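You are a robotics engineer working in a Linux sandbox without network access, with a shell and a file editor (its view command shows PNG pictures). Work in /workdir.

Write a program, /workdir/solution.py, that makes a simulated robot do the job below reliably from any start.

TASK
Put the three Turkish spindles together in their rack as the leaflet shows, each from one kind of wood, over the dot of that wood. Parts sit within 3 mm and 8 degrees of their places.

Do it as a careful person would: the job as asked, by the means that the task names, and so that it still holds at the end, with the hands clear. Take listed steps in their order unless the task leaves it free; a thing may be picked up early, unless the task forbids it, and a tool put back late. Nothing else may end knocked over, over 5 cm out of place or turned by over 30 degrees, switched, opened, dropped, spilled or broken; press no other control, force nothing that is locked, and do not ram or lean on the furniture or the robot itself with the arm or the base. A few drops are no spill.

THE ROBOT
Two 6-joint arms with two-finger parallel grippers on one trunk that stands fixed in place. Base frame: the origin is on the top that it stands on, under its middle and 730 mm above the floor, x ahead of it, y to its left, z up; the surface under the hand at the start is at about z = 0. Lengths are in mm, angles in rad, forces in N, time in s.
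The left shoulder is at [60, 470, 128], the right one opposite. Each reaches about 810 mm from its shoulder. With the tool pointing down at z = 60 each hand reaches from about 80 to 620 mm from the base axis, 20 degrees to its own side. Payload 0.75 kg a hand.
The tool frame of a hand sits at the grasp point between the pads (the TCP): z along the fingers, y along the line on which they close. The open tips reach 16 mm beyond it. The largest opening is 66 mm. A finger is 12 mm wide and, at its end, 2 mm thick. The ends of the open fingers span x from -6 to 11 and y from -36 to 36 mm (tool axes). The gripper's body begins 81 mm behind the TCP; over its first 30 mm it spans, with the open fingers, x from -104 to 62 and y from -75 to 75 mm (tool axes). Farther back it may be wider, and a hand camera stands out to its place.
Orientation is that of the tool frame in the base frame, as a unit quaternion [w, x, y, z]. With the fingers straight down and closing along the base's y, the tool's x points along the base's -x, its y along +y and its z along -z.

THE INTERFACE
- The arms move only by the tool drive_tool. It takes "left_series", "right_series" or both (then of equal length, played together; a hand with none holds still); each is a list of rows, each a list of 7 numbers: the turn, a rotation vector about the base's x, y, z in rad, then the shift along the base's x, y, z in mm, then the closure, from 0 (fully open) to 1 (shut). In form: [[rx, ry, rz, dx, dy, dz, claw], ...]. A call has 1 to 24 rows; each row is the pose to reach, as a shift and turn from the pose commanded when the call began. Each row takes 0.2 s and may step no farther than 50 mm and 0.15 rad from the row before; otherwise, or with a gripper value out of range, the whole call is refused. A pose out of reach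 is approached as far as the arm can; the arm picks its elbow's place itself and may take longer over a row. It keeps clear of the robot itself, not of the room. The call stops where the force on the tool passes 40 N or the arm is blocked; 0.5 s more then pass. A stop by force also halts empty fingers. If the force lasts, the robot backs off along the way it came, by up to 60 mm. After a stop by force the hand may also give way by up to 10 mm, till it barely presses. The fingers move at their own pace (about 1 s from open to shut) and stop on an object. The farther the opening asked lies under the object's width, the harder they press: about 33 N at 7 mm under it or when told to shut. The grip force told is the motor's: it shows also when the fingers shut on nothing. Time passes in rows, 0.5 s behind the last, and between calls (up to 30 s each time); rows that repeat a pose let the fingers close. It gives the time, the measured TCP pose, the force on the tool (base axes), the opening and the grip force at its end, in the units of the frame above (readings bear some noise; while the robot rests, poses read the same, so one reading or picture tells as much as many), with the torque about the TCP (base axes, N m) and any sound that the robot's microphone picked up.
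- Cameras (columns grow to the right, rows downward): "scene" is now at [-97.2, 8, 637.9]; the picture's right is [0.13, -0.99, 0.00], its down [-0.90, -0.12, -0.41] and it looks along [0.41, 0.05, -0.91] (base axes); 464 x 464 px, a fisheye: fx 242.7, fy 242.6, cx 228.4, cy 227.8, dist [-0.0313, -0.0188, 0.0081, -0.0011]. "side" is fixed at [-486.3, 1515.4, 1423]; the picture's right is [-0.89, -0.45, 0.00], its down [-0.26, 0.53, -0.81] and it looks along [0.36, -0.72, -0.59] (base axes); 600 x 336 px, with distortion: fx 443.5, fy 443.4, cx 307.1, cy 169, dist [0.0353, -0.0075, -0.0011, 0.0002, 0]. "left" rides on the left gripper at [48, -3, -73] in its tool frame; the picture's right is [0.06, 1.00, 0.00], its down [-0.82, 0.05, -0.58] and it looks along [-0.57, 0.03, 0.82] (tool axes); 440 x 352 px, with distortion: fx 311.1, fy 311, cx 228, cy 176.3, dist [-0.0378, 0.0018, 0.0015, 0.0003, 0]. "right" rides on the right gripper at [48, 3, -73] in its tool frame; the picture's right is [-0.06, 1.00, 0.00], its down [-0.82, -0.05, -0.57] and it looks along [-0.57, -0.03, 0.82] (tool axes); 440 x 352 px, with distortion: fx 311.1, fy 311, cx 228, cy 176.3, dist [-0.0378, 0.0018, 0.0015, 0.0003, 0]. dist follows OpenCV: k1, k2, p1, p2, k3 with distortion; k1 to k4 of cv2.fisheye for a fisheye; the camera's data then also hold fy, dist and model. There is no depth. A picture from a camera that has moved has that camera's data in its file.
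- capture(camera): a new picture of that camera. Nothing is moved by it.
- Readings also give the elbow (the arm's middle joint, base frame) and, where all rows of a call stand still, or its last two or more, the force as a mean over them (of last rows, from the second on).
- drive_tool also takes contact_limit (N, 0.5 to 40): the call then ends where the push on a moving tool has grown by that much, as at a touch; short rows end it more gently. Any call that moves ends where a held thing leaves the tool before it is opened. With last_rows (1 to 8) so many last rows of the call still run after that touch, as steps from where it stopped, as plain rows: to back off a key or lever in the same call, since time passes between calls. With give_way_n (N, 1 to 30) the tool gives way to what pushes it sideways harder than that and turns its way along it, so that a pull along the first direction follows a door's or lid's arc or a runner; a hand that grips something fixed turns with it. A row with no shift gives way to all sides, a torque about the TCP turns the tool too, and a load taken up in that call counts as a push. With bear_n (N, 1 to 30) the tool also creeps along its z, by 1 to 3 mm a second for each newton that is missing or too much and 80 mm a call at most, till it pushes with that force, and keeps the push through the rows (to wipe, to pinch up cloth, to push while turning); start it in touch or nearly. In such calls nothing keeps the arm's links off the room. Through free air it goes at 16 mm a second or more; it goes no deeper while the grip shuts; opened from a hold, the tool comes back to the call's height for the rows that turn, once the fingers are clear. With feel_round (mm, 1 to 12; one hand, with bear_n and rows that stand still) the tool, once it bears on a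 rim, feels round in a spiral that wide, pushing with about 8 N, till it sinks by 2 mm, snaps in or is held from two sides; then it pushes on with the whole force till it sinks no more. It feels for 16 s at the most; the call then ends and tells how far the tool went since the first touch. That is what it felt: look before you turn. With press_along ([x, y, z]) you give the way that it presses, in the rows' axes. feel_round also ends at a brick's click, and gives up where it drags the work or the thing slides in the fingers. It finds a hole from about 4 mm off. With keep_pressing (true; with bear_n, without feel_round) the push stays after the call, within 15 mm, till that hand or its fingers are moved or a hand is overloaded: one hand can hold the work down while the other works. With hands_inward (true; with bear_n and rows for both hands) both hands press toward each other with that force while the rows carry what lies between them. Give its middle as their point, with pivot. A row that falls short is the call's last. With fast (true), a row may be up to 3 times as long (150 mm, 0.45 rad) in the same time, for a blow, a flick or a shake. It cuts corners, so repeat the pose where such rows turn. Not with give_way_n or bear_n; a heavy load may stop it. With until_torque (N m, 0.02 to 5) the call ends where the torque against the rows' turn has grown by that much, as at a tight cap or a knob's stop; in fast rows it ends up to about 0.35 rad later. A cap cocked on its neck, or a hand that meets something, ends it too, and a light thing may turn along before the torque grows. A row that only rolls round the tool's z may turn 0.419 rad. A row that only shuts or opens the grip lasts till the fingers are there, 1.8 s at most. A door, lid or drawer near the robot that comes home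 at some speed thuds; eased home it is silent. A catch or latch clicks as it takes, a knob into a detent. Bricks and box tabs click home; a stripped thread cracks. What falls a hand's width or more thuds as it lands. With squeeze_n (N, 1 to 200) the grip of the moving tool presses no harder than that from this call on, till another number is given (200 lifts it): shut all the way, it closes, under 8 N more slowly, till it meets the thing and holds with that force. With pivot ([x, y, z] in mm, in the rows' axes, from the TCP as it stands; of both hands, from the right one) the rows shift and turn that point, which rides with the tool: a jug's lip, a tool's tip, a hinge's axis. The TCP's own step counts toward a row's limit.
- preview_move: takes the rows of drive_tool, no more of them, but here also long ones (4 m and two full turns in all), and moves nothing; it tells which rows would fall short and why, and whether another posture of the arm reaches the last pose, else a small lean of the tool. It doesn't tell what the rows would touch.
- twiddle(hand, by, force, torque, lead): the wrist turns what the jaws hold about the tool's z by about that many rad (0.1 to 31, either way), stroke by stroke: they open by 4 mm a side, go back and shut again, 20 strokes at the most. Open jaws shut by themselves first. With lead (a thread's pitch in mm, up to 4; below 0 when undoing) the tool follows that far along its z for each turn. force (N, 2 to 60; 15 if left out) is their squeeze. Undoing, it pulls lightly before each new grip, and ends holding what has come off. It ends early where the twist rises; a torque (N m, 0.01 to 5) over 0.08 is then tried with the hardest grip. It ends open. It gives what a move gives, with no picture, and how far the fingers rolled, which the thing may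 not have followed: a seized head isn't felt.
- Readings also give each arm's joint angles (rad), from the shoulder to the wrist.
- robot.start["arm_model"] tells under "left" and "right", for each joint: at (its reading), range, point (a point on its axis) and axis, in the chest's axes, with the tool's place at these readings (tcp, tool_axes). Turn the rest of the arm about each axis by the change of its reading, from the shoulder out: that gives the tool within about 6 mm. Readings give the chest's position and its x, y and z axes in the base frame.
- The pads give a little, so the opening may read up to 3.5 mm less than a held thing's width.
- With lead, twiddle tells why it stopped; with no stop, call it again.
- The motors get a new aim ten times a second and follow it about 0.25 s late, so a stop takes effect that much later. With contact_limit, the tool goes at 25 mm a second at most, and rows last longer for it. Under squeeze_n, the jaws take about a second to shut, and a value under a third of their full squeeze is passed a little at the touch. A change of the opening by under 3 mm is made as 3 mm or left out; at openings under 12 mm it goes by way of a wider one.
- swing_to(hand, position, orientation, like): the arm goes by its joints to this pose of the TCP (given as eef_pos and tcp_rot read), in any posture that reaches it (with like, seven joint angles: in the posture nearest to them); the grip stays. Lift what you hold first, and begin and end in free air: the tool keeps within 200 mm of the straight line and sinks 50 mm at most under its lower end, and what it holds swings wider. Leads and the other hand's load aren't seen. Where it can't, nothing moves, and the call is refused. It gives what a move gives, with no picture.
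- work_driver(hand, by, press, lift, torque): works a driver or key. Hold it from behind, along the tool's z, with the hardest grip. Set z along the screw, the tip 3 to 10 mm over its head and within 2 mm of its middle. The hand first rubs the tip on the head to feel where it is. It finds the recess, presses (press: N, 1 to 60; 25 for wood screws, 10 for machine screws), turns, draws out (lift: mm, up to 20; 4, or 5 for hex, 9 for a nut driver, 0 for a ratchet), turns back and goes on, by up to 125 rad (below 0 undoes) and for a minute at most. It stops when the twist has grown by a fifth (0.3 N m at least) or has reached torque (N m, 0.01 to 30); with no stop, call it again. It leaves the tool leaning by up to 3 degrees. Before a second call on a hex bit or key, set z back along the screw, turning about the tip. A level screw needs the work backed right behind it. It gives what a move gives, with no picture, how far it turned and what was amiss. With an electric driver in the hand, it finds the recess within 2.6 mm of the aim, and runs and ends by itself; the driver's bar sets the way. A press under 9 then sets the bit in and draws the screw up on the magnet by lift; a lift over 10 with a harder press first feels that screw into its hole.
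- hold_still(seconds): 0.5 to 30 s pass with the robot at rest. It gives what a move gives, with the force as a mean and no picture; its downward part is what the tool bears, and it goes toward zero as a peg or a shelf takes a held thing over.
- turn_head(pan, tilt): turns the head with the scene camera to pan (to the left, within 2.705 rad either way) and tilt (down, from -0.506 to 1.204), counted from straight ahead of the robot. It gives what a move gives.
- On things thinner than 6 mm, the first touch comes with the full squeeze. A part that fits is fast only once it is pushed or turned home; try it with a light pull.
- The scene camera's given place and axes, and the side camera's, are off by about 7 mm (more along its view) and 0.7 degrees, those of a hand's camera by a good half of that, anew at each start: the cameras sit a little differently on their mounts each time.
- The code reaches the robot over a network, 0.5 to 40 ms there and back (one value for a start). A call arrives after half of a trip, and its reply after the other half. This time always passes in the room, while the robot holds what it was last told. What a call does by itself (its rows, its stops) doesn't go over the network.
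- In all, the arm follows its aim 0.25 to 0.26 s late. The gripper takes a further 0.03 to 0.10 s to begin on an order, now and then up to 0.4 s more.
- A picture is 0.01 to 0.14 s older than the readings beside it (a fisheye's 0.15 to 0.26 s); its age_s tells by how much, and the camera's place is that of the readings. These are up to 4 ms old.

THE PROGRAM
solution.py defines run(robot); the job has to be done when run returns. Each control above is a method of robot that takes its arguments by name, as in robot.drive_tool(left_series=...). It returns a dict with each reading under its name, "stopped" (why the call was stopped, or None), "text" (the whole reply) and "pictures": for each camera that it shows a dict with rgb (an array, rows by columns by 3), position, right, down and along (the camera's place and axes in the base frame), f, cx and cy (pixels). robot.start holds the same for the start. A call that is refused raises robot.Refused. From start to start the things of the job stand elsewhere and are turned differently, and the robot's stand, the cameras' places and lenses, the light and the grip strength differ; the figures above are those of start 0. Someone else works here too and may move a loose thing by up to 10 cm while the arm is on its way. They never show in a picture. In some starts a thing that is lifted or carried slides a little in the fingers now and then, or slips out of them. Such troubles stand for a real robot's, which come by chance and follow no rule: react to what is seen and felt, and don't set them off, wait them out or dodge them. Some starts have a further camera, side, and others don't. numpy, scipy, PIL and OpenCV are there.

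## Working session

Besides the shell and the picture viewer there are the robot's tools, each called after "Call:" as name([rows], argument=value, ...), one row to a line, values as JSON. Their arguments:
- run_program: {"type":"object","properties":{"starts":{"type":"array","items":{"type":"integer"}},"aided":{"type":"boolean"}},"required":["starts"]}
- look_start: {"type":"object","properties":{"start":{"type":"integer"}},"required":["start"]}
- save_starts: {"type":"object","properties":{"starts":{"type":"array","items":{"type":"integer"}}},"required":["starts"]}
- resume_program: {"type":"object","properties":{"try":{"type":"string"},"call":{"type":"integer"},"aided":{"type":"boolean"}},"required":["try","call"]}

Start 0 reads:
time_s: 0.0
left_eef_pos: [343.1, 89.2, 248.1]
left_tcp_rot: [-0.004, 0.0, 1.0, 0.006]
left_ft_force: [0.0, -0.8, 0.5]
left_moment: [0.03, 0.05, 0.0]
left_width: 66.0
left_finger_force: 0.2
left_joint angles: [0.932, 0.464, 0.0, 0.843, 0.0, 1.85, 0.93]
left_elbow: [172.1, 319.1, 369.9]
right_eef_pos: [320.1, -151.5, 249.8]
right_tcp_rot: [-0.003, 0.0, 1.0, -0.005]
right_ft_force: [-0.5, -0.5, -0.6]
right_moment: [0.02, 0.04, 0.02]
right_width: 66.0
right_finger_force: 0.1
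right_joint angles: [0.887, 0.195, 0.0, 1.246, 0.0, 1.712, 0.885]
right_elbow: [134.1, -380.1, 411.0]
chest position: [0.1, -0.1, 127.8]
chest axes: [[1.0, -0.0002, 0.0], [0.0002, 1.0, 0.0], [0.0, 0.0, 1.0]]
head pan, tilt: [0.127, 1.145]
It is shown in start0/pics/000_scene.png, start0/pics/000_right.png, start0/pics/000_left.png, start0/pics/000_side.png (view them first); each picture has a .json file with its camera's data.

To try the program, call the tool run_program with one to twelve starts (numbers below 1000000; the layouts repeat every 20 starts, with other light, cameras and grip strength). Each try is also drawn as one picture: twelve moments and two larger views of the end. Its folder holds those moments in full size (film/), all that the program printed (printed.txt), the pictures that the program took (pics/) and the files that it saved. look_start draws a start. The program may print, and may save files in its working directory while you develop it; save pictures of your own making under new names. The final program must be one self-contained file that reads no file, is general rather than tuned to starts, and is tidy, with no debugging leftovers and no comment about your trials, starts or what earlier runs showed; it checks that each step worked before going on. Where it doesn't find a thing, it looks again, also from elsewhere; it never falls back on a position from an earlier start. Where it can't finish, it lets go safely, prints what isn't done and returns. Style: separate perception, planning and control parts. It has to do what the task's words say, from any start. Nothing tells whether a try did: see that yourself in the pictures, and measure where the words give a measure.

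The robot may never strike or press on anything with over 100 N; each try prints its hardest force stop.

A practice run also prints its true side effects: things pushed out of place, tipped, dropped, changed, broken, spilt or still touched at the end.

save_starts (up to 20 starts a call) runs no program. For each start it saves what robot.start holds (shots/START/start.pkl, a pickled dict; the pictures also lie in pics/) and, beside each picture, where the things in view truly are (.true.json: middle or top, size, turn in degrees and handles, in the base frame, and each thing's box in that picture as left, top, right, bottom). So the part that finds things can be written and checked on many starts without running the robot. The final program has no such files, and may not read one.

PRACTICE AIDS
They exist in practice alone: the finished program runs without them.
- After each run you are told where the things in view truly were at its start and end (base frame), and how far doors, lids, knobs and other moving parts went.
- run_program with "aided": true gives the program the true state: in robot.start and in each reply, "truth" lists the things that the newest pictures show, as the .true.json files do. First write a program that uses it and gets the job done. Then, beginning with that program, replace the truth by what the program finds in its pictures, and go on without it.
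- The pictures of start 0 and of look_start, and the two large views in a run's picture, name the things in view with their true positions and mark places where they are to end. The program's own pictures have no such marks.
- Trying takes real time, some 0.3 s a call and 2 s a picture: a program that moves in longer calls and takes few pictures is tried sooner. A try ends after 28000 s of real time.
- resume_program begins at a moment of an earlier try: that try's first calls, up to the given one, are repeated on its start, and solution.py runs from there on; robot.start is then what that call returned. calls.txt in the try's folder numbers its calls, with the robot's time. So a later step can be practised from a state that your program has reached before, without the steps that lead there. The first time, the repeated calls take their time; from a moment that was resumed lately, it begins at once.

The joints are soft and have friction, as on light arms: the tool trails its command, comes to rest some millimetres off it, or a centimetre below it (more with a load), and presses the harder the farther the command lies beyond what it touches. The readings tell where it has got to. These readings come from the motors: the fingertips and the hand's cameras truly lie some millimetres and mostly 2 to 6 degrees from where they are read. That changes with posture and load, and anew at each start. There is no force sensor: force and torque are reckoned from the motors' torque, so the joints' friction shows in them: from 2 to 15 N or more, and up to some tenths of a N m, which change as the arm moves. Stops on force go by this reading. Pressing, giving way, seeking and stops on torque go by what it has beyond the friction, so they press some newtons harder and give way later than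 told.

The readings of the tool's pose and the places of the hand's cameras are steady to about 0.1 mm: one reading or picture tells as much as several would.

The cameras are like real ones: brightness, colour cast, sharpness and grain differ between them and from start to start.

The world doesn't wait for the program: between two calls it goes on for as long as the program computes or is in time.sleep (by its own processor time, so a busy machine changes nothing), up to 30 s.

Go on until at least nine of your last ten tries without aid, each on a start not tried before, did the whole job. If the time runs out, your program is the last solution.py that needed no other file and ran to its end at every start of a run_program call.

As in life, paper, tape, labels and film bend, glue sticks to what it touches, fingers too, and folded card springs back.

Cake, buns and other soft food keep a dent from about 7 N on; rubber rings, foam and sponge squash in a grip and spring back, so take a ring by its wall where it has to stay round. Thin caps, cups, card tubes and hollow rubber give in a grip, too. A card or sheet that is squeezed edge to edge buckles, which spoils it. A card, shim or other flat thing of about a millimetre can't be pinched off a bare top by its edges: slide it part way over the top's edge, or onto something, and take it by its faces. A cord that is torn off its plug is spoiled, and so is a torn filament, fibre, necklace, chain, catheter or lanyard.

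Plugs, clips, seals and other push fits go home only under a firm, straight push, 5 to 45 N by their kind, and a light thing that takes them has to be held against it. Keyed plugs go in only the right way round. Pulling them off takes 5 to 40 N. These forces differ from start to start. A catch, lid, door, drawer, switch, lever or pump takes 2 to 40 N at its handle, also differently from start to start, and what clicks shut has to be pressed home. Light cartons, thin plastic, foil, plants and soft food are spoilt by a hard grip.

```bash
cd /workdir; ls -laR . | head -50; cat start0/pics/*.json; nproc; free -g; python3 -V; pip list 2>/dev/null
```

```text
.:
total 16
drwxr-xr-x  4 agent agent 4096 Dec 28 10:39 .
drwxr-xr-x 22 root  root  4096 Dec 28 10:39 ..
drwxr-xr-x  2 agent agent 4096 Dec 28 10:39 pics
drwxr-xr-x  3 agent agent 4096 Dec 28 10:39 start0

./pics:
total 8
drwxr-xr-x 2 agent agent 4096 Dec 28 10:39 .
drwxr-xr-x 4 agent agent 4096 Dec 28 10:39 ..

./start0:
total 12
drwxr-xr-x 3 agent agent 4096 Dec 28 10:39 .
drwxr-xr-x 4 agent agent 4096 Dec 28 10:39 ..
drwxr-xr-x 2 agent agent 4096 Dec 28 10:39 pics

./start0/pics:
total 976
drwxr-xr-x 2 agent agent   4096 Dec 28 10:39 .
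drwxr-xr-x 3 agent agent   4096 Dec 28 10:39 ..
-rw-r--r-- 1 agent agent    270 Jan  1  1970 000_left.json
-rw-r--r-- 1 agent agent 231919 Jan  1  1970 000_left.png
-rw-r--r-- 1 agent agent    276 Jan  1  1970 000_right.json
-rw-r--r-- 1 agent agent 197050 Jan  1  1970 000_right.png
-rw-r--r-- 1 agent agent    267 Jan  1  1970 000_scene.json
-rw-r--r-- 1 agent agent 286831 Jan  1  1970 000_scene.png
-rw-r--r-- 1 agent agent    275 Jan  1  1970 000_side.json
-rw-r--r-- 1 agent agent 246914 Jan  1  1970 000_side.png
{"position": [296.6, 85.8, 320.7], "right": [-0.0584, 0.9982, 0.011], "down": [0.8213, 0.0418, 0.5691], "along": [0.5676, 0.0423, -0.8222], "f": 311.1, "cx": 228.0, "cy": 176.3, "fy": 311.0, "dist": [-0.0378, 0.0018, 0.0015, 0.0003, 0], "model": "radial", "age_s": 0.03}{"position": [273.4, -148.7, 323.5], "right": [0.0605, 0.9981, -0.0114], "down": [0.8204, -0.0432, 0.5703], "along": [0.5687, -0.0438, -0.8213], "f": 311.1, "cx": 228.0, "cy": 176.3, "fy": 311.0, "dist": [-0.0378, 0.0018, 0.0015, 0.0003, 0], "model": "radial", "age_s": 0.045}{"position": [-97.2, 8.0, 637.9], "right": [0.1263, -0.992, 0.0], "down": [-0.9034, -0.115, -0.4131], "along": [0.4098, 0.0522, -0.9107], "f": 242.7, "cx": 228.4, "cy": 227.8, "fy": 242.6, "dist": [-0.0313, -0.0188, 0.0081, -0.0011], "model": "fisheye", "age_s": 0.2}{"position": [-486.3, 1515.4, 1423.0], "right": [-0.8942, -0.4476, 0.0], "down": [-0.2641, 0.5276, -0.8074], "along": [0.3614, -0.722, -0.59], "f": 443.5, "cx": 307.1, "cy": 169.0, "fy": 443.4, "dist": [0.0353, -0.0075, -0.0011, 0.0002, 0], "model": "radial", "age_s": 0.076}2
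               total        used        free      shared  buff/cache   available
Mem:               3           0           3           0           0           3
Swap:              0           0           0
Python 3.13.15
```

View /workdir/start0/pics/000_scene.png

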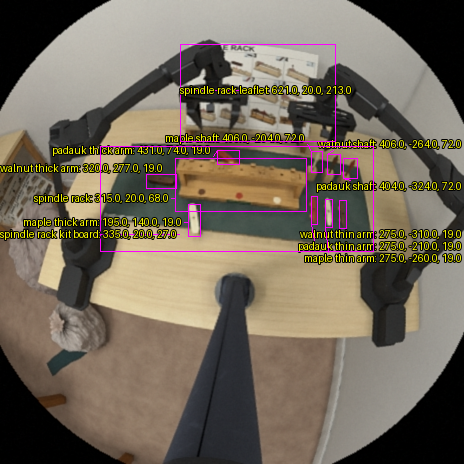

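View /workdir/start0/pics/000_right.png

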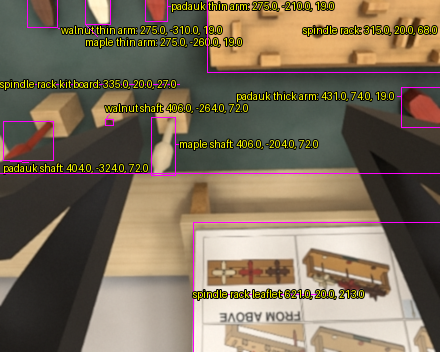

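View /workdir/start0/pics/000_left.png

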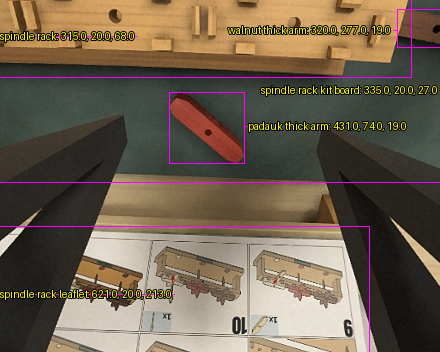

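View /workdir/start0/pics/000_side.png

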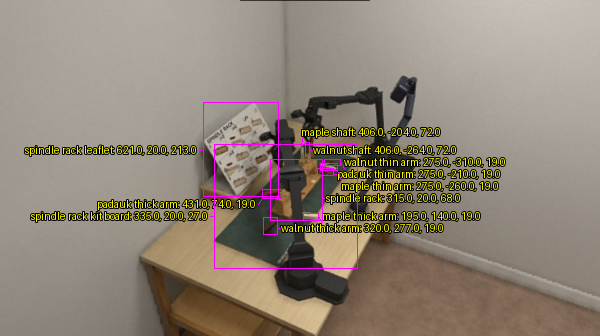

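Call:
save_starts(starts=[0,1,2,3,4,5,6,7,8,9,10,11,12,13,14,15,16,17,18,19])

```text
shots/0: start.pkl, pics/000_scene.true.json, pics/000_right.true.json, pics/000_left.true.json, pics/000_side.true.json
shots/1: start.pkl, pics/000_scene.true.json, pics/000_right.true.json, pics/000_left.true.json, pics/000_side.true.json
shots/2: start.pkl, pics/000_scene.true.json, pics/000_right.true.json, pics/000_left.true.json, pics/000_side.true.json
shots/3: start.pkl, pics/000_scene.true.json, pics/000_right.true.json, pics/000_left.true.json, pics/000_side.true.json
shots/4: start.pkl, pics/000_scene.true.json, pics/000_right.true.json, pics/000_left.true.json, pics/000_side.true.json
shots/5: start.pkl, pics/000_scene.true.json, pics/000_right.true.json, pics/000_left.true.json, pics/000_side.true.json
shots/6: start.pkl, pics/000_scene.true.json, pics/000_right.true.json, pics/000_left.true.json, pics/000_side.true.json
shots/7: start.pkl, pics/000_scene.true.json, pics/000_right.true.json, pics/000_left.true.json, pics/000_side.true.json
shots/8: start.pkl, pics/000_scene.true.json, pics/000_right.true.json, pics/000_left.true.json, pics/000_side.true.json
shots/9: start.pkl, pics/000_scene.true.json, pics/000_right.true.json, pics/000_left.true.json, pics/000_side.true.json
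shots/10: start.pkl, pics/000_scene.true.json, pics/000_right.true.json, pics/000_left.true.json, pics/000_side.true.json
shots/11: start.pkl, pics/000_scene.true.json, pics/000_right.true.json, pics/000_left.true.json, pics/000_side.true.json
shots/12: start.pkl, pics/000_scene.true.json, pics/000_right.true.json, pics/000_left.true.json, pics/000_side.true.json
shots/13: start.pkl, pics/000_scene.true.json, pics/000_right.true.json, pics/000_left.true.json, pics/000_side.true.json
shots/14: start.pkl, pics/000_scene.true.json, pics/000_right.true.json, pics/000_left.true.json, pics/000_side.true.json
shots/15: start.pkl, pics/000_scene.true.json, pics/000_right.true.json, pics/000_left.true.json, pics/000_side.true.json
shots/16: start.pkl, pics/000_scene.true.json, pics/000_right.true.json, pics/000_left.true.json, pics/000_side.true.json
shots/17: start.pkl, pics/000_scene.true.json, pics/000_right.true.json, pics/000_left.true.json, pics/000_side.true.json
shots/18: start.pkl, pics/000_scene.true.json, pics/000_right.true.json, pics/000_left.true.json, pics/000_side.true.json
shots/19: start.pkl, pics/000_scene.true.json, pics/000_right.true.json, pics/000_left.true.json, pics/000_side.true.json
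```

```bash
cd /workdir; ls -R shots/0; cat shots/0/pics/000_scene.true.json; echo; python3 -c "
import pickle,numpy as np
np.set_printoptions(threshold=20)
d=pickle.load(open('shots/0/start.pkl','rb'))
for k,v in d.items():
    if k!='pictures': print(k,':',v)
for k,v in d['pictures'].items(): print(k,{a:(b if a!='rgb' else b.shape) for a,b in v.items()})
import scipy,cv2,PIL
print(np.__version__,scipy.__version__,cv2.__version__,PIL.__version__)
"; python3 -c "import matplotlib"; python3 -c "import torch"; python3 -c "import sklearn"; which gcc g++ cc
```

```text
shots/0:
pics
start.pkl

shots/0/pics:
000_left.json
000_left.png
000_left.true.json
000_right.json
000_right.png
000_right.true.json
000_scene.json
000_scene.png
000_scene.true.json
000_side.json
000_side.png
000_side.true.json
{"time_s": 0.0, "things": [{"name": "walnut thick arm", "centre": [320.0, 277.0, 19.0], "size": [96.0, 22.0, 20.0], "yaw": 84.0, "tilt": 0, "foot_top_z": [9.0, 29.0], "box": [146, 174, 176, 188]}, {"name": "walnut thin arm", "centre": [275.0, -310.0, 19.0], "size": [16.0, 96.0, 8.0], "yaw": -90.0, "tilt": 0, "foot_top_z": [15.0, 23.0], "box": [339, 200, 346, 228]}, {"name": "walnut shaft", "centre": [406.0, -264.0, 72.0], "size": [15.0, 15.0, 126.0], "yaw": -90.0, "tilt": 1, "foot_top_z": [9.0, 135.0], "box": [327, 154, 340, 174]}, {"name": "padauk thick arm", "centre": [431.0, 74.0, 19.0], "size": [96.0, 22.0, 20.0], "yaw": -131.0, "tilt": 0, "foot_top_z": [9.0, 29.0], "box": [217, 150, 239, 164]}, {"name": "padauk thin arm", "centre": [275.0, -210.0, 19.0], "size": [16.0, 96.0, 8.0], "yaw": -90.0, "tilt": 0, "foot_top_z": [15.0, 23.0], "box": [311, 196, 317, 224]}, {"name": "padauk shaft", "centre": [404.0, -324.0, 72.0], "size": [15.0, 15.0, 126.0], "yaw": -90.0, "tilt": 1, "foot_top_z":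 [9.0, 135.0], "box": [343, 158, 357, 178]}, {"name": "maple thick arm", "centre": [195.0, 140.0, 19.0], "size": [96.0, 22.0, 20.0], "yaw": 18.0, "tilt": 0, "foot_top_z": [9.0, 29.0], "box": [188, 204, 200, 236]}, {"name": "maple thin arm", "centre": [275.0, -260.0, 19.0], "size": [16.0, 96.0, 8.0], "yaw": -90.0, "tilt": 0, "foot_top_z": [15.0, 23.0], "box": [325, 199, 332, 227]}, {"name": "maple shaft", "centre": [406.0, -204.0, 72.0], "size": [15.0, 15.0, 126.0], "yaw": -90.0, "tilt": 1, "foot_top_z": [9.0, 135.0], "box": [311, 151, 322, 172]}, {"name": "spindle rack", "centre": [315.0, 20.0, 68.0], "size": [360.0, 100.0, 117.0], "yaw": -90.0, "tilt": 0, "foot_top_z": [9.0, 126.0], "box": [175, 158, 306, 211]}, {"name": "spindle rack kit board", "centre": [335.0, 20.0, 27.0], "size": [880.0, 330.0, 54.0], "yaw": -90.0, "tilt": 0, "foot_top_z": [0.0, 54.0], "box": [100, 146, 373, 251]}, {"name": "spindle rack leaflet", "centre": [621.0, 20.0, 213.0], "size": [420.0, 193.0, 265.0], "yaw": -90.0, "tilt": 0, "foot_top_z": [80.0, 345.0], "box": [180, 44, 335, 141]}]}
stopped : None
text : time_s: 0.0
left_eef_pos: [343.1, 89.2, 248.1]
left_tcp_rot: [-0.004, 0.0, 1.0, 0.006]
left_ft_force: [0.0, -0.8, 0.5]
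left_moment: [0.03, 0.05, 0.0]
left_width: 66.0
left_finger_force: 0.2
left_joint angles: [0.932, 0.464, 0.0, 0.843, 0.0, 1.85, 0.93]
left_elbow: [172.1, 319.1, 369.9]
right_eef_pos: [320.1, -151.5, 249.8]
right_tcp_rot: [-0.003, 0.0, 1.0, -0.005]
right_ft_force: [-0.5, -0.5, -0.6]
right_moment: [0.02, 0.04, 0.02]
right_width: 66.0
right_finger_force: 0.1
right_joint angles: [0.887, 0.195, 0.0, 1.246, 0.0, 1.712, 0.885]
right_elbow: [134.1, -380.1, 411.0]
chest position: [0.1, -0.1, 127.8]
chest axes: [[1.0, -0.0002, 0.0], [0.0002, 1.0, 0.0], [0.0, 0.0, 1.0]]
head pan, tilt: [0.127, 1.145]
time_s : 0.0
left_eef_pos : [343.1, 89.2, 248.1]
left_tcp_rot : [-0.004, 0.0, 1.0, 0.006]
left_ft_force : [0.0, -0.8, 0.5]
left_moment : [0.03, 0.05, 0.0]
left_width : 66.0
left_finger_force : 0.2
left_joint angles : [0.932, 0.464, 0.0, 0.843, 0.0, 1.85, 0.93]
left_elbow : [172.1, 319.1, 369.9]
right_eef_pos : [320.1, -151.5, 249.8]
right_tcp_rot : [-0.003, 0.0, 1.0, -0.005]
right_ft_force : [-0.5, -0.5, -0.6]
right_moment : [0.02, 0.04, 0.02]
right_width : 66.0
right_finger_force : 0.1
right_joint angles : [0.887, 0.195, 0.0, 1.246, 0.0, 1.712, 0.885]
right_elbow : [134.1, -380.1, 411.0]
chest position : [0.1, -0.1, 127.8]
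chest axes : [[1.0, -0.0002, 0.0], [0.0002, 1.0, 0.0], [0.0, 0.0, 1.0]]
head pan, tilt : [0.127, 1.145]
arm_model : {'left': {'at': [0.93166, 0.46426, 0.0, 0.84282, 0.00052, 1.84953, 0.93044], 'range': [[-3.05433, 3.05433], [-1.81514, 1.22173], [0.0, 0.0], [0.03491, 3.10669], [-3.05433, 3.05433], [-1.8326, 2.19911], [-3.05433, 3.05433]], 'point': [[60.0, 470.0, -48.0], [60.0, 470.0, 0.0], [60.0, 470.0, 0.0], [171.9, 319.4, 241.6], [287.1, 164.5, 293.7], [344.6, 87.0, 319.8], [343.7, 88.2, 215.1]], 'axis': [[0.0, 0.0, -1.0], [0.8026, 0.5965, 0.0], [0.0, 0.0, 0.0], [0.8026, 0.5965, 0.0], [-0.5758, 0.7749, -0.2606], [0.8027, 0.5963, -0.0005], [0.0094, -0.0118, 0.9999]], 'slides': [False, False, False, False, False, False, False], 'tcp': [342.8, 89.3, 120.1], 'tool_axes': [[-1.0, 0.0006, 0.0086], [0.0007, 0.9999, 0.0118], [-0.0086, 0.0118, -0.9999]]}, 'right': {'at': [0.88593, 0.19478, 0.0, 1.24704, 0.00017, 1.71252, 0.88488], 'range': [[-3.05433, 3.05433], [-1.81514, 1.22173], [0.0, 0.0], [0.03491, 3.10669], [-3.05433, 3.05433], [-1.8326, 2.19911], [-3.05433, 3.05433]], 'point': [[60.0, -470.0, -48.0], [60.0, -470.0, 0.0], [60.0, -470.0, 0.0], [133.7, -379.8, 282.8], [259.1, -226.2, 308.6], [321.9, -149.4, 321.5], [321.0, -150.4, 216.7]], 'axis': [[0.0, 0.0, 1.0], [-0.7745, 0.6326, 0.0], [0.0, 0.0, 0.0], [-0.7745, 0.6326, 0.0], [0.6273, 0.768, 0.1287], [-0.7745, 0.6326, 0.0001], [-0.0081, -0.0097, -0.9999]], 'slides': [False, False, False, False, False, False, False], 'tcp': [320.3, -151.3, 121.7], 'tool_axes': [[-1.0, -0.0001, 0.0073], [-0.0002, 1.0, -0.0096], [-0.0073, -0.0097, -0.9999]]}}
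scene {'position': array([-97.2,   8. , 637.9]), 'right': array([ 0.1263, -0.992 ,  0.    ]), 'down': array([-0.9034, -0.115 , -0.4131]), 'along': array([ 0.4098,  0.0522, -0.9107]), 'f': 242.7, 'cx': 228.4, 'cy': 227.8, 'fy': 242.6, 'dist': array([-0.0313, -0.0188,  0.0081, -0.0011]), 'model': 'fisheye', 'age_s': 0.2, 'rgb': (464, 464, 3)}
right {'position': array([ 273.4, -148.7,  323.5]), 'right': array([ 0.0605,  0.9981, -0.0114]), 'down': array([ 0.8204, -0.0432,  0.5703]), 'along': array([ 0.5687, -0.0438, -0.8213]), 'f': 311.1, 'cx': 228.0, 'cy': 176.3, 'fy': 311.0, 'dist': array([-0.0378,  0.0018,  0.0015,  0.0003,  0.    ]), 'model': 'radial', 'age_s': 0.045, 'rgb': (352, 440, 3)}
left {'position': array([296.6,  85.8, 320.7]), 'right': array([-0.0584,  0.9982,  0.011 ]), 'down': array([0.8213, 0.0418, 0.5691]), 'along': array([ 0.5676,  0.0423, -0.8222]), 'f': 311.1, 'cx': 228.0, 'cy': 176.3, 'fy': 311.0, 'dist': array([-0.0378,  0.0018,  0.0015,  0.0003,  0.    ]), 'model': 'radial', 'age_s': 0.03, 'rgb': (352, 440, 3)}
side {'position': array([-486.3, 1515.4, 1423. ]), 'right': array([-0.8942, -0.4476,  0.    ]), 'down': array([-0.2641,  0.5276, -0.8074]), 'along': array([ 0.3614, -0.722 , -0.59  ]), 'f': 443.5, 'cx': 307.1, 'cy': 169.0, 'fy': 443.4, 'dist': array([ 0.0353, -0.0075, -0.0011,  0.0002,  0.    ]), 'model': 'radial', 'age_s': 0.076, 'rgb': (336, 600, 3)}
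2.3.5 1.16.1 4.12.0 12.3.0Traceback (most recent call last):
  File "<string>", line 1, in <module>
    import matplotlib
ModuleNotFoundError: No module named 'matplotlib'
Traceback (most recent call last):
  File "<string>", line 1, in <module>
    import torch
ModuleNotFoundError: No module named 'torch'
Traceback (most recent call last):
  File "<string>", line 1, in <module>
    import sklearn
ModuleNotFoundError: No module named 'sklearn'
which: no gcc in (/usr/local/sbin:/usr/local/bin:/usr/sbin:/usr/bin:/sbin:/bin)
which: no g++ in (/usr/local/sbin:/usr/local/bin:/usr/sbin:/usr/bin:/sbin:/bin)
which: no cc in (/usr/local/sbin:/usr/local/bin:/usr/sbin:/usr/bin:/sbin:/bin)
```

```bash
cd /workdir; mkdir -p w; cat > w/tab.py <<'E'
import json,pickle,numpy as np,cv2
ims=[]
for s in range(20):
    t=json.load(open(f'shots/{s}/pics/000_scene.true.json'))['things']
    d=pickle.load(open(f'shots/{s}/start.pkl','rb'))
    print('== ',s,d['left_eef_pos'],d['right_eef_pos'],d['head pan, tilt'],d['chest position'], list(d['pictures']))
    for x in t: print('   ',x['name'],x['centre'],x['size'],x['yaw'],x['tilt'])
    ims.append(d['pictures']['scene']['rgb'][...,::-1])
for k in range(5):
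    g=ims[4*k:4*k+4]
    g=[cv2.resize(i[20:320,30:434],None,fx=2,fy=2,interpolation=cv2.INTER_CUBIC) for i in g]
    cv2.imwrite(f'w/m{k}.png',np.vstack([np.hstack(g[:2]),np.hstack(g[2:])]))
E
python3 w/tab.py
```

```text
==  0 [343.1, 89.2, 248.1] [320.1, -151.5, 249.8] [0.127, 1.145] [0.1, -0.1, 127.8] ['scene', 'right', 'left', 'side']
    walnut thick arm [320.0, 277.0, 19.0] [96.0, 22.0, 20.0] 84.0 0
    walnut thin arm [275.0, -310.0, 19.0] [16.0, 96.0, 8.0] -90.0 0
    walnut shaft [406.0, -264.0, 72.0] [15.0, 15.0, 126.0] -90.0 1
    padauk thick arm [431.0, 74.0, 19.0] [96.0, 22.0, 20.0] -131.0 0
    padauk thin arm [275.0, -210.0, 19.0] [16.0, 96.0, 8.0] -90.0 0
    padauk shaft [404.0, -324.0, 72.0] [15.0, 15.0, 126.0] -90.0 1
    maple thick arm [195.0, 140.0, 19.0] [96.0, 22.0, 20.0] 18.0 0
    maple thin arm [275.0, -260.0, 19.0] [16.0, 96.0, 8.0] -90.0 0
    maple shaft [406.0, -204.0, 72.0] [15.0, 15.0, 126.0] -90.0 1
    spindle rack [315.0, 20.0, 68.0] [360.0, 100.0, 117.0] -90.0 0
    spindle rack kit board [335.0, 20.0, 27.0] [880.0, 330.0, 54.0] -90.0 0
    spindle rack leaflet [621.0, 20.0, 213.0] [420.0, 193.0, 265.0] -90.0 0
==  1 [333.0, 121.8, 249.0] [351.9, -225.8, 249.8] [0.03, 1.201] [-0.1, -0.1, 128.0] ['scene', 'right', 'left', 'side']
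    walnut thick arm [184.0, 293.0, 19.0] [96.0, 22.0, 20.0] 48.0 0
    walnut thin arm [275.0, -310.0, 19.0] [16.0, 96.0, 8.0] -90.0 0
    walnut shaft [406.0, -264.0, 72.0] [15.0, 15.0, 126.0] -90.0 1
    padauk thick arm [171.0, 192.0, 19.0] [96.0, 22.0, 20.0] 137.0 0
    padauk thin arm [275.0, -210.0, 19.0] [16.0, 96.0, 8.0] -90.0 0
    padauk shaft [404.0, -324.0, 72.0] [15.0, 15.0, 126.0] -90.0 1
    maple thick arm [438.0, 173.0, 19.0] [96.0, 22.0, 20.0] 130.0 0
    maple thin arm [275.0, -260.0, 19.0] [16.0, 96.0, 8.0] -90.0 0
    maple shaft [406.0, -204.0, 72.0] [15.0, 15.0, 126.0] -90.0 1
    spindle rack [315.0, 20.0, 68.0] [360.0, 100.0, 117.0] -90.0 0
    spindle rack kit board [335.0, 20.0, 27.0] [880.0, 330.0, 54.0] -90.0 0
    spindle rack leaflet [621.0, 20.0, 213.0] [420.0, 193.0, 265.0] -90.0 0
==  2 [351.0, 52.8, 248.5] [342.6, -239.8, 250.7] [0.122, 0.871] [0.0, 0.0, 128.2] ['scene', 'right', 'left', 'side']
    walnut thick arm [485.0, 65.0, 19.0] [96.0, 22.0, 20.0] 78.0 0
    walnut thin arm [275.0, -360.0, 19.0] [16.0, 96.0, 8.0] -90.0 0
    walnut shaft [406.0, -314.0, 72.0] [15.0, 15.0, 126.0] -90.0 1
    padauk thick arm [284.0, 328.0, 19.0] [96.0, 22.0, 20.0] -65.0 0
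    padauk thin arm [275.0, -260.0, 19.0] [16.0, 96.0, 8.0] -90.0 0
    padauk shaft [404.0, -374.0, 72.0] [15.0, 15.0, 126.0] -90.0 1
    maple thick arm [200.0, 173.0, 19.0] [96.0, 22.0, 20.0] -107.0 0
    maple thin arm [275.0, -310.0, 19.0] [16.0, 96.0, 8.0] -90.0 0
    maple shaft [406.0, -254.0, 72.0] [15.0, 15.0, 126.0] -90.0 1
    spindle rack [315.0, -30.0, 68.0] [360.0, 100.0, 117.0] -90.0 0
    spindle rack kit board [335.0, -30.0, 27.0] [880.0, 330.0, 54.0] -90.0 0
    spindle rack leaflet [621.0, -30.0, 213.0] [420.0, 193.0, 265.0] -90.0 0
==  3 [345.4, 81.7, 248.7] [343.1, -239.6, 250.7] [-0.08, 0.684] [-0.1, -0.0, 128.1] ['scene', 'right', 'left', 'side']
    walnut thick arm [292.0, 307.0, 19.0] [96.0, 22.0, 20.0] -73.0 0
    walnut thin arm [275.0, -410.0, 19.0] [16.0, 96.0, 8.0] -90.0 0
    walnut shaft [406.0, -364.0, 72.0] [15.0, 15.0, 126.0] -90.0 1
    padauk thick arm [396.0, 251.0, 19.0] [96.0, 22.0, 20.0] 78.0 0
    padauk thin arm [275.0, -310.0, 19.0] [16.0, 96.0, 8.0] -90.0 0
    padauk shaft [404.0, -424.0, 72.0] [15.0, 15.0, 126.0] -90.0 1
    maple thick arm [197.0, 245.0, 19.0] [96.0, 22.0, 20.0] -50.0 0
    maple thin arm [275.0, -360.0, 19.0] [16.0, 96.0, 8.0] -90.0 0
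    maple shaft [406.0, -304.0, 72.0] [15.0, 15.0, 126.0] -90.0 1
    spindle rack [315.0, -80.0, 68.0] [360.0, 100.0, 117.0] -90.0 0
    spindle rack kit board [335.0, -80.0, 27.0] [880.0, 330.0, 54.0] -90.0 0
    spindle rack leaflet [621.0, -80.0, 213.0] [420.0, 193.0, 265.0] -90.0 0
==  4 [272.4, 100.5, 284.1] [316.6, -158.9, 250.0] [0.026, 0.674] [-0.1, 0.1, 128.0] ['scene', 'right', 'left', 'side']
    walnut thick arm [152.0, 172.0, 11.0] [96.0, 22.0, 20.0] 93.0 90
    walnut thin arm [275.0, -310.0, 19.0] [16.0, 96.0, 8.0] -90.0 0
    walnut shaft [406.0, -264.0, 72.0] [15.0, 15.0, 126.0] -90.0 1
    padauk thick arm [466.0, 157.0, 19.0] [96.0, 22.0, 20.0] -131.0 0
    padauk thin arm [275.0, -210.0, 19.0] [16.0, 96.0, 8.0] -90.0 0
    padauk shaft [404.0, -324.0, 72.0] [15.0, 15.0, 126.0] -90.0 1
    maple thick arm [489.0, 299.0, 19.0] [96.0, 22.0, 20.0] 121.0 0
    maple thin arm [275.0, -260.0, 19.0] [16.0, 96.0, 8.0] -90.0 0
    maple shaft [406.0, -204.0, 72.0] [15.0, 15.0, 126.0] -90.0 1
    spindle rack [315.0, 20.0, 68.0] [360.0, 100.0, 117.0] -90.0 0
    spindle rack kit board [335.0, 20.0, 27.0] [880.0, 330.0, 54.0] -90.0 0
    spindle rack leaflet [621.0, 20.0, 213.0] [420.0, 193.0, 265.0] -90.0 0
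==  5 [338.4, 106.2, 249.2] [306.4, -177.4, 250.6] [-0.051, 0.778] [-0.0, 0.1, 128.0] ['scene', 'right', 'left', 'side']
    walnut thick arm [438.0, 268.0, 19.0] [96.0, 22.0, 20.0] 90.0 0
    walnut thin arm [275.0, -360.0, 19.0] [16.0, 96.0, 8.0] -90.0 0
    walnut shaft [406.0, -314.0, 72.0] [15.0, 15.0, 126.0] -90.0 1
    padauk thick arm [445.0, 25.0, 19.0] [96.0, 22.0, 20.0] 2.0 0
    padauk thin arm [275.0, -260.0, 19.0] [16.0, 96.0, 8.0] -90.0 0
    padauk shaft [404.0, -374.0, 72.0] [15.0, 15.0, 126.0] -90.0 1
    maple thick arm [259.0, 297.0, 19.0] [96.0, 22.0, 20.0] 48.0 0
    maple thin arm [275.0, -310.0, 19.0] [16.0, 96.0, 8.0] -90.0 0
    maple shaft [406.0, -254.0, 72.0] [15.0, 15.0, 126.0] -90.0 1
    spindle rack [315.0, -30.0, 68.0] [360.0, 100.0, 117.0] -90.0 0
    spindle rack kit board [335.0, -30.0, 27.0] [880.0, 330.0, 54.0] -90.0 0
    spindle rack leaflet [621.0, -30.0, 213.0] [420.0, 193.0, 265.0] -90.0 0
==  6 [332.4, 122.0, 248.9] [326.1, -138.1, 249.8] [-0.25, 1.201] [-0.0, 0.3, 128.0] ['scene', 'right', 'left', 'side']
    walnut thick arm [173.0, 132.0, 19.0] [96.0, 22.0, 20.0] 98.0 0
    walnut thin arm [275.0, -310.0, 19.0] [16.0, 96.0, 8.0] -90.0 0
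    walnut shaft [406.0, -264.0, 72.0] [15.0, 15.0, 126.0] -90.0 1
    padauk thick arm [433.0, 210.0, 19.0] [96.0, 22.0, 20.0] 35.0 0
    padauk thin arm [275.0, -210.0, 19.0] [16.0, 96.0, 8.0] -90.0 0
    padauk shaft [404.0, -324.0, 72.0] [15.0, 15.0, 126.0] -90.0 1
    maple thick arm [286.0, 364.0, 19.0] [96.0, 22.0, 20.0] 156.0 0
    maple thin arm [275.0, -260.0, 19.0] [16.0, 96.0, 8.0] -90.0 0
    maple shaft [406.0, -204.0, 72.0] [15.0, 15.0, 126.0] -90.0 1
    spindle rack [315.0, 20.0, 68.0] [360.0, 100.0, 117.0] -90.0 0
    spindle rack kit board [335.0, 20.0, 27.0] [880.0, 330.0, 54.0] -90.0 0
    spindle rack leaflet [621.0, 20.0, 213.0] [420.0, 193.0, 265.0] -90.0 0
==  7 [345.2, 82.2, 249.3] [316.0, -159.3, 293.1] [-0.337, 0.817] [0.0, 0.1, 128.1] ['scene', 'right', 'left', 'side']
    walnut thick arm [187.0, 312.0, 19.0] [96.0, 22.0, 20.0] 123.0 0
    walnut thin arm [275.0, -310.0, 19.0] [16.0, 96.0, 8.0] -90.0 0
    walnut shaft [406.0, -264.0, 72.0] [15.0, 15.0, 126.0] -90.0 1
    padauk thick arm [530.0, 358.0, 11.0] [96.0, 22.0, 20.0] 91.0 90
    padauk thin arm [275.0, -210.0, 19.0] [16.0, 96.0, 8.0] -90.0 0
    padauk shaft [404.0, -324.0, 72.0] [15.0, 15.0, 126.0] -90.0 1
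    maple thick arm [183.0, 179.0, 19.0] [96.0, 22.0, 20.0] -53.0 0
    maple thin arm [275.0, -260.0, 19.0] [16.0, 96.0, 8.0] -90.0 0
    maple shaft [406.0, -204.0, 72.0] [15.0, 15.0, 126.0] -90.0 1
    spindle rack [315.0, 20.0, 68.0] [360.0, 100.0, 117.0] -90.0 0
    spindle rack kit board [335.0, 20.0, 27.0] [880.0, 330.0, 54.0] -90.0 0
    spindle rack leaflet [621.0, 20.0, 213.0] [420.0, 193.0, 265.0] -90.0 0
==  8 [346.4, 76.3, 248.8] [321.5, -149.7, 249.8] [-0.316, 1.037] [-0.2, 0.2, 128.0] ['scene', 'right', 'left', 'side']
    walnut thick arm [430.0, 91.0, 19.0] [96.0, 22.0, 20.0] -109.0 0
    walnut thin arm [275.0, -310.0, 19.0] [16.0, 96.0, 8.0] -90.0 0
    walnut shaft [406.0, -264.0, 72.0] [15.0, 15.0, 126.0] -90.0 1
    padauk thick arm [465.0, 272.0, 19.0] [96.0, 22.0, 20.0] 166.0 0
    padauk thin arm [275.0, -210.0, 19.0] [16.0, 96.0, 8.0] -90.0 0
    padauk shaft [404.0, -324.0, 72.0] [15.0, 15.0, 126.0] -90.0 1
    maple thick arm [192.0, 318.0, 19.0] [96.0, 22.0, 20.0] -21.0 0
    maple thin arm [275.0, -260.0, 19.0] [16.0, 96.0, 8.0] -90.0 0
    maple shaft [406.0, -204.0, 72.0] [15.0, 15.0, 126.0] -90.0 1
    spindle rack [315.0, 20.0, 68.0] [360.0, 100.0, 117.0] -90.0 0
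    spindle rack kit board [335.0, 20.0, 27.0] [880.0, 330.0, 54.0] -90.0 0
    spindle rack leaflet [621.0, 20.0, 213.0] [420.0, 193.0, 265.0] -90.0 0
==  9 [300.6, 470.4, 326.1] [312.4, -278.9, 340.8] [-0.298, 1.028] [-0.1, 0.1, 128.0] ['scene', 'right', 'left', 'side']
    walnut thick arm [496.0, 16.0, 19.0] [96.0, 22.0, 20.0] -80.0 0
    walnut thin arm [275.0, -410.0, 19.0] [16.0, 96.0, 8.0] -90.0 0
    walnut shaft [406.0, -364.0, 72.0] [15.0, 15.0, 126.0] -90.0 1
    padauk thick arm [293.0, 260.0, 19.0] [96.0, 22.0, 20.0] 86.0 0
    padauk thin arm [275.0, -310.0, 19.0] [16.0, 96.0, 8.0] -90.0 0
    padauk shaft [404.0, -424.0, 72.0] [15.0, 15.0, 126.0] -90.0 1
    maple thick arm [515.0, 231.0, 17.0] [96.0, 22.0, 20.0] 142.0 9
    maple thin arm [275.0, -360.0, 19.0] [16.0, 96.0, 8.0] -90.0 0
    maple shaft [406.0, -304.0, 72.0] [15.0, 15.0, 126.0] -90.0 1
    spindle rack [315.0, -80.0, 68.0] [360.0, 100.0, 117.0] -90.0 0
    spindle rack kit board [335.0, -80.0, 27.0] [880.0, 330.0, 54.0] -90.0 0
    spindle rack leaflet [621.0, -80.0, 213.0] [420.0, 193.0, 265.0] -90.0 0
==  10 [335.4, 115.1, 248.9] [307.2, -176.9, 250.9] [-0.169, 1.058] [0.0, 0.1, 127.9] ['scene', 'right', 'left', 'side']
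    walnut thick arm [232.0, 301.0, 19.0] [96.0, 22.0, 20.0] 108.0 0
    walnut thin arm [275.0, -310.0, 19.0] [16.0, 96.0, 8.0] -90.0 0
    walnut shaft [406.0, -264.0, 72.0] [15.0, 15.0, 126.0] -90.0 1
    padauk thick arm [181.0, 101.0, 19.0] [96.0, 22.0, 20.0] 163.0 0
    padauk thin arm [275.0, -210.0, 19.0] [16.0, 96.0, 8.0] -90.0 0
    padauk shaft [404.0, -324.0, 72.0] [15.0, 15.0, 126.0] -90.0 1
    maple thick arm [447.0, 176.0, 19.0] [96.0, 22.0, 20.0] -176.0 0
    maple thin arm [275.0, -260.0, 19.0] [16.0, 96.0, 8.0] -90.0 0
    maple shaft [406.0, -204.0, 72.0] [15.0, 15.0, 126.0] -90.0 1
    spindle rack [315.0, 20.0, 68.0] [360.0, 100.0, 117.0] -90.0 0
    spindle rack kit board [335.0, 20.0, 27.0] [880.0, 330.0, 54.0] -90.0 0
    spindle rack leaflet [621.0, 20.0, 213.0] [420.0, 193.0, 265.0] -90.0 0
==  11 [341.0, 97.8, 249.0] [314.4, -163.6, 250.5] [0.131, 0.894] [-0.1, 0.1, 127.9] ['scene', 'right', 'left', 'side']
    walnut thick arm [471.0, 154.0, 19.0] [96.0, 22.0, 20.0] -176.0 0
    walnut thin arm [275.0, -310.0, 19.0] [16.0, 96.0, 8.0] -90.0 0
    walnut shaft [406.0, -264.0, 72.0] [15.0, 15.0, 126.0] -90.0 1
    padauk thick arm [259.0, 381.0, 19.0] [96.0, 22.0, 20.0] 71.0 0
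    padauk thin arm [275.0, -210.0, 19.0] [16.0, 96.0, 8.0] -90.0 0
    padauk shaft [404.0, -324.0, 72.0] [15.0, 15.0, 126.0] -90.0 1
    maple thick arm [486.0, 369.0, 19.0] [96.0, 22.0, 20.0] -33.0 0
    maple thin arm [275.0, -260.0, 19.0] [16.0, 96.0, 8.0] -90.0 0
    maple shaft [406.0, -204.0, 72.0] [15.0, 15.0, 126.0] -90.0 1
    spindle rack [315.0, 20.0, 68.0] [360.0, 100.0, 117.0] -90.0 0
    spindle rack kit board [335.0, 20.0, 27.0] [880.0, 330.0, 54.0] -90.0 0
    spindle rack leaflet [621.0, 20.0, 213.0] [420.0, 193.0, 265.0] -90.0 0
==  12 [282.1, 69.8, 281.6] [300.1, -188.6, 250.4] [-0.045, 0.866] [0.1, 0.2, 128.0] ['scene', 'right', 'left', 'side']
    walnut thick arm [212.0, 9.0, 19.0] [96.0, 22.0, 20.0] -64.0 0
    walnut thin arm [275.0, -310.0, 19.0] [16.0, 96.0, 8.0] -90.0 0
    walnut shaft [406.0, -264.0, 72.0] [15.0, 15.0, 126.0] -90.0 1
    padauk thick arm [182.0, 342.0, 19.0] [96.0, 22.0, 20.0] 67.0 0
    padauk thin arm [275.0, -210.0, 19.0] [16.0, 96.0, 8.0] -90.0 0
    padauk shaft [404.0, -324.0, 72.0] [15.0, 15.0, 126.0] -90.0 1
    maple thick arm [327.0, 296.0, 19.0] [96.0, 22.0, 20.0] 147.0 0
    maple thin arm [275.0, -260.0, 19.0] [16.0, 96.0, 8.0] -90.0 0
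    maple shaft [406.0, -204.0, 72.0] [15.0, 15.0, 126.0] -90.0 1
    spindle rack [315.0, 20.0, 68.0] [360.0, 100.0, 117.0] -90.0 0
    spindle rack kit board [335.0, 20.0, 27.0] [880.0, 330.0, 54.0] -90.0 0
    spindle rack leaflet [621.0, 20.0, 213.0] [420.0, 193.0, 265.0] -90.0 0
==  13 [396.5, 469.6, 244.8] [391.2, -350.2, 250.5] [-0.504, 1.112] [0.1, 0.0, 127.9] ['scene', 'right', 'left', 'side']
    walnut thick arm [396.0, -18.0, 19.0] [96.0, 22.0, 20.0] -92.0 0
    walnut thin arm [275.0, -410.0, 19.0] [16.0, 96.0, 8.0] -90.0 0
    walnut shaft [406.0, -364.0, 72.0] [15.0, 15.0, 126.0] -90.0 1
    padauk thick arm [378.0, 282.0, 19.0] [96.0, 22.0, 20.0] 175.0 0
    padauk thin arm [275.0, -310.0, 19.0] [16.0, 96.0, 8.0] -90.0 0
    padauk shaft [404.0, -424.0, 72.0] [15.0, 15.0, 126.0] -90.0 1
    maple thick arm [209.0, 289.0, 19.0] [96.0, 22.0, 20.0] -90.0 0
    maple thin arm [275.0, -360.0, 19.0] [16.0, 96.0, 8.0] -90.0 0
    maple shaft [406.0, -304.0, 72.0] [15.0, 15.0, 126.0] -90.0 1
    spindle rack [315.0, -80.0, 68.0] [360.0, 100.0, 117.0] -90.0 0
    spindle rack leaflet [621.0, -80.0, 213.0] [420.0, 193.0, 265.0] -90.0 0
    spindle rack kit board [335.0, -80.0, 27.0] [880.0, 330.0, 54.0] -90.0 0
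==  14 [308.0, 174.7, 250.3] [344.6, -82.2, 248.2] [0.105, 1.201] [0.1, -0.1, 128.1] ['scene', 'right', 'left', 'side']
    walnut thick arm [323.0, 414.0, 19.0] [96.0, 22.0, 20.0] 33.0 0
    walnut thin arm [275.0, -260.0, 19.0] [16.0, 96.0, 8.0] -90.0 0
    walnut shaft [406.0, -214.0, 72.0] [15.0, 15.0, 126.0] -90.0 1
    padauk thick arm [244.0, 305.0, 19.0] [96.0, 22.0, 20.0] 146.0 0
    padauk thin arm [275.0, -160.0, 19.0] [16.0, 96.0, 8.0] -90.0 0
    padauk shaft [404.0, -274.0, 72.0] [15.0, 15.0, 126.0] -90.0 1
    maple thick arm [472.0, 410.0, 19.0] [96.0, 22.0, 20.0] -4.0 0
    maple thin arm [275.0, -210.0, 19.0] [16.0, 96.0, 8.0] -90.0 0
    maple shaft [406.0, -154.0, 72.0] [15.0, 15.0, 126.0] -90.0 1
    spindle rack [315.0, 70.0, 68.0] [360.0, 100.0, 117.0] -90.0 0
    spindle rack kit board [335.0, 70.0, 27.0] [880.0, 330.0, 54.0] -90.0 0
    spindle rack leaflet [621.0, 70.0, 213.0] [420.0, 193.0, 265.0] -90.0 0
==  15 [345.3, 83.3, 248.6] [341.2, -242.0, 250.8] [0.094, 1.196] [-0.0, 0.1, 128.0] ['scene', 'right', 'left', 'side']
    walnut thick arm [225.0, 254.0, 19.0] [96.0, 22.0, 20.0] 31.0 0
    walnut thin arm [275.0, -310.0, 19.0] [16.0, 96.0, 8.0] -90.0 0
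    walnut shaft [406.0, -264.0, 72.0] [15.0, 15.0, 126.0] -90.0 1
    padauk thick arm [460.0, 317.0, 19.0] [96.0, 22.0, 20.0] 50.0 0
    padauk thin arm [275.0, -210.0, 19.0] [16.0, 96.0, 8.0] -90.0 0
    padauk shaft [404.0, -324.0, 72.0] [15.0, 15.0, 126.0] -90.0 1
    maple thick arm [430.0, 161.0, 19.0] [96.0, 22.0, 20.0] 139.0 0
    maple thin arm [275.0, -260.0, 19.0] [16.0, 96.0, 8.0] -90.0 0
    maple shaft [406.0, -204.0, 72.0] [15.0, 15.0, 126.0] -90.0 1
    spindle rack [315.0, 20.0, 68.0] [360.0, 100.0, 117.0] -90.0 0
    spindle rack kit board [335.0, 20.0, 27.0] [880.0, 330.0, 54.0] -90.0 0
    spindle rack leaflet [621.0, 20.0, 213.0] [420.0, 193.0, 265.0] -90.0 0
==  16 [326.3, 138.6, 249.6] [326.8, -136.2, 249.5] [-0.14, 1.201] [-0.1, -0.2, 127.8] ['scene', 'right', 'left', 'side']
    walnut thick arm [364.0, 389.0, 19.0] [96.0, 22.0, 20.0] -92.0 0
    walnut thin arm [275.0, -310.0, 19.0] [16.0, 96.0, 8.0] -90.0 0
    walnut shaft [406.0, -264.0, 72.0] [15.0, 15.0, 126.0] -90.0 1
    padauk thick arm [186.0, 278.0, 19.0] [96.0, 22.0, 20.0] -134.0 0
    padauk thin arm [275.0, -210.0, 19.0] [16.0, 96.0, 8.0] -90.0 0
    padauk shaft [404.0, -324.0, 72.0] [15.0, 15.0, 126.0] -90.0 1
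    maple thick arm [455.0, 259.0, 19.0] [96.0, 22.0, 20.0] -6.0 0
    maple thin arm [275.0, -260.0, 19.0] [16.0, 96.0, 8.0] -90.0 0
    maple shaft [406.0, -204.0, 72.0] [15.0, 15.0, 126.0] -90.0 1
    spindle rack [315.0, 20.0, 68.0] [360.0, 100.0, 117.0] -90.0 0
    spindle rack kit board [335.0, 20.0, 27.0] [880.0, 330.0, 54.0] -90.0 0
    spindle rack leaflet [622.0, 18.0, 213.0] [420.0, 193.0, 265.0] -91.0 0
==  17 [301.8, 185.8, 250.9] [328.5, -132.1, 249.7] [0.408, 0.653] [-0.1, 0.2, 127.9] ['scene', 'right', 'left', 'side']
    walnut thick arm [200.0, 261.0, 19.0] [96.0, 22.0, 20.0] 139.0 0
    walnut thin arm [275.0, -260.0, 19.0] [16.0, 96.0, 8.0] -90.0 0
    walnut shaft [406.0, -214.0, 72.0] [15.0, 15.0, 126.0] -90.0 1
    padauk thick arm [284.0, 387.0, 19.0] [96.0, 22.0, 20.0] 89.0 0
    padauk thin arm [275.0, -160.0, 19.0] [16.0, 96.0, 8.0] -90.0 0
    padauk shaft [404.0, -274.0, 72.0] [15.0, 15.0, 126.0] -90.0 1
    maple thick arm [476.0, 315.0, 19.0] [96.0, 22.0, 20.0] 81.0 0
    maple thin arm [275.0, -210.0, 19.0] [16.0, 96.0, 8.0] -90.0 0
    maple shaft [406.0, -154.0, 72.0] [15.0, 15.0, 126.0] -90.0 1
    spindle rack [315.0, 70.0, 68.0] [360.0, 100.0, 117.0] -90.0 0
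    spindle rack kit board [335.0, 70.0, 27.0] [880.0, 330.0, 54.0] -90.0 0
    spindle rack leaflet [621.0, 70.0, 213.0] [420.0, 193.0, 265.0] -90.0 0
==  18 [315.5, 162.3, 249.3] [315.0, -161.3, 249.7] [-0.218, 0.651] [0.0, 0.0, 128.1] ['scene', 'right', 'left', 'side']
    walnut thick arm [463.0, 105.0, 19.0] [96.0, 22.0, 20.0] -175.0 0
    walnut thin arm [275.0, -260.0, 19.0] [16.0, 96.0, 8.0] -90.0 0
    walnut shaft [406.0, -214.0, 72.0] [15.0, 15.0, 126.0] -90.0 1
    padauk thick arm [446.0, 191.0, 19.0] [96.0, 22.0, 20.0] 34.0 0
    padauk thin arm [275.0, -160.0, 19.0] [16.0, 96.0, 8.0] -90.0 0
    padauk shaft [404.0, -274.0, 72.0] [15.0, 15.0, 126.0] -90.0 1
    maple thick arm [203.0, 335.0, 19.0] [96.0, 22.0, 20.0] 94.0 0
    maple thin arm [275.0, -210.0, 19.0] [16.0, 96.0, 8.0] -90.0 0
    maple shaft [406.0, -154.0, 72.0] [15.0, 15.0, 126.0] -90.0 1
    spindle rack [315.0, 70.0, 68.0] [360.0, 100.0, 117.0] -90.0 0
    spindle rack kit board [335.0, 70.0, 27.0] [880.0, 330.0, 54.0] -90.0 0
    spindle rack leaflet [621.0, 70.0, 213.0] [420.0, 193.0, 265.0] -90.0 0
==  19 [338.9, 104.4, 248.6] [319.7, -153.4, 250.2] [-0.07, 0.757] [0.1, -0.0, 127.9] ['scene', 'right', 'left', 'side']
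    walnut thick arm [492.0, 356.0, 19.0] [96.0, 22.0, 20.0] 152.0 0
    walnut thin arm [275.0, -310.0, 19.0] [16.0, 96.0, 8.0] -90.0 0
    walnut shaft [406.0, -264.0, 72.0] [15.0, 15.0, 126.0] -90.0 1
    padauk thick arm [435.0, 261.0, 19.0] [96.0, 22.0, 20.0] 151.0 0
    padauk thin arm [275.0, -210.0, 19.0] [16.0, 96.0, 8.0] -90.0 0
    padauk shaft [404.0, -324.0, 72.0] [15.0, 15.0, 126.0] -90.0 1
    maple thick arm [220.0, 189.0, 19.0] [96.0, 22.0, 20.0] 95.0 0
    maple thin arm [275.0, -260.0, 19.0] [16.0, 96.0, 8.0] -90.0 0
    maple shaft [406.0, -204.0, 72.0] [15.0, 15.0, 126.0] -90.0 1
    spindle rack [315.0, 20.0, 68.0] [360.0, 100.0, 117.0] -90.0 0
    spindle rack kit board [335.0, 20.0, 27.0] [880.0, 330.0, 54.0] -90.0 0
    spindle rack leaflet [621.0, 20.0, 213.0] [420.0, 193.0, 265.0] -90.0 0
```

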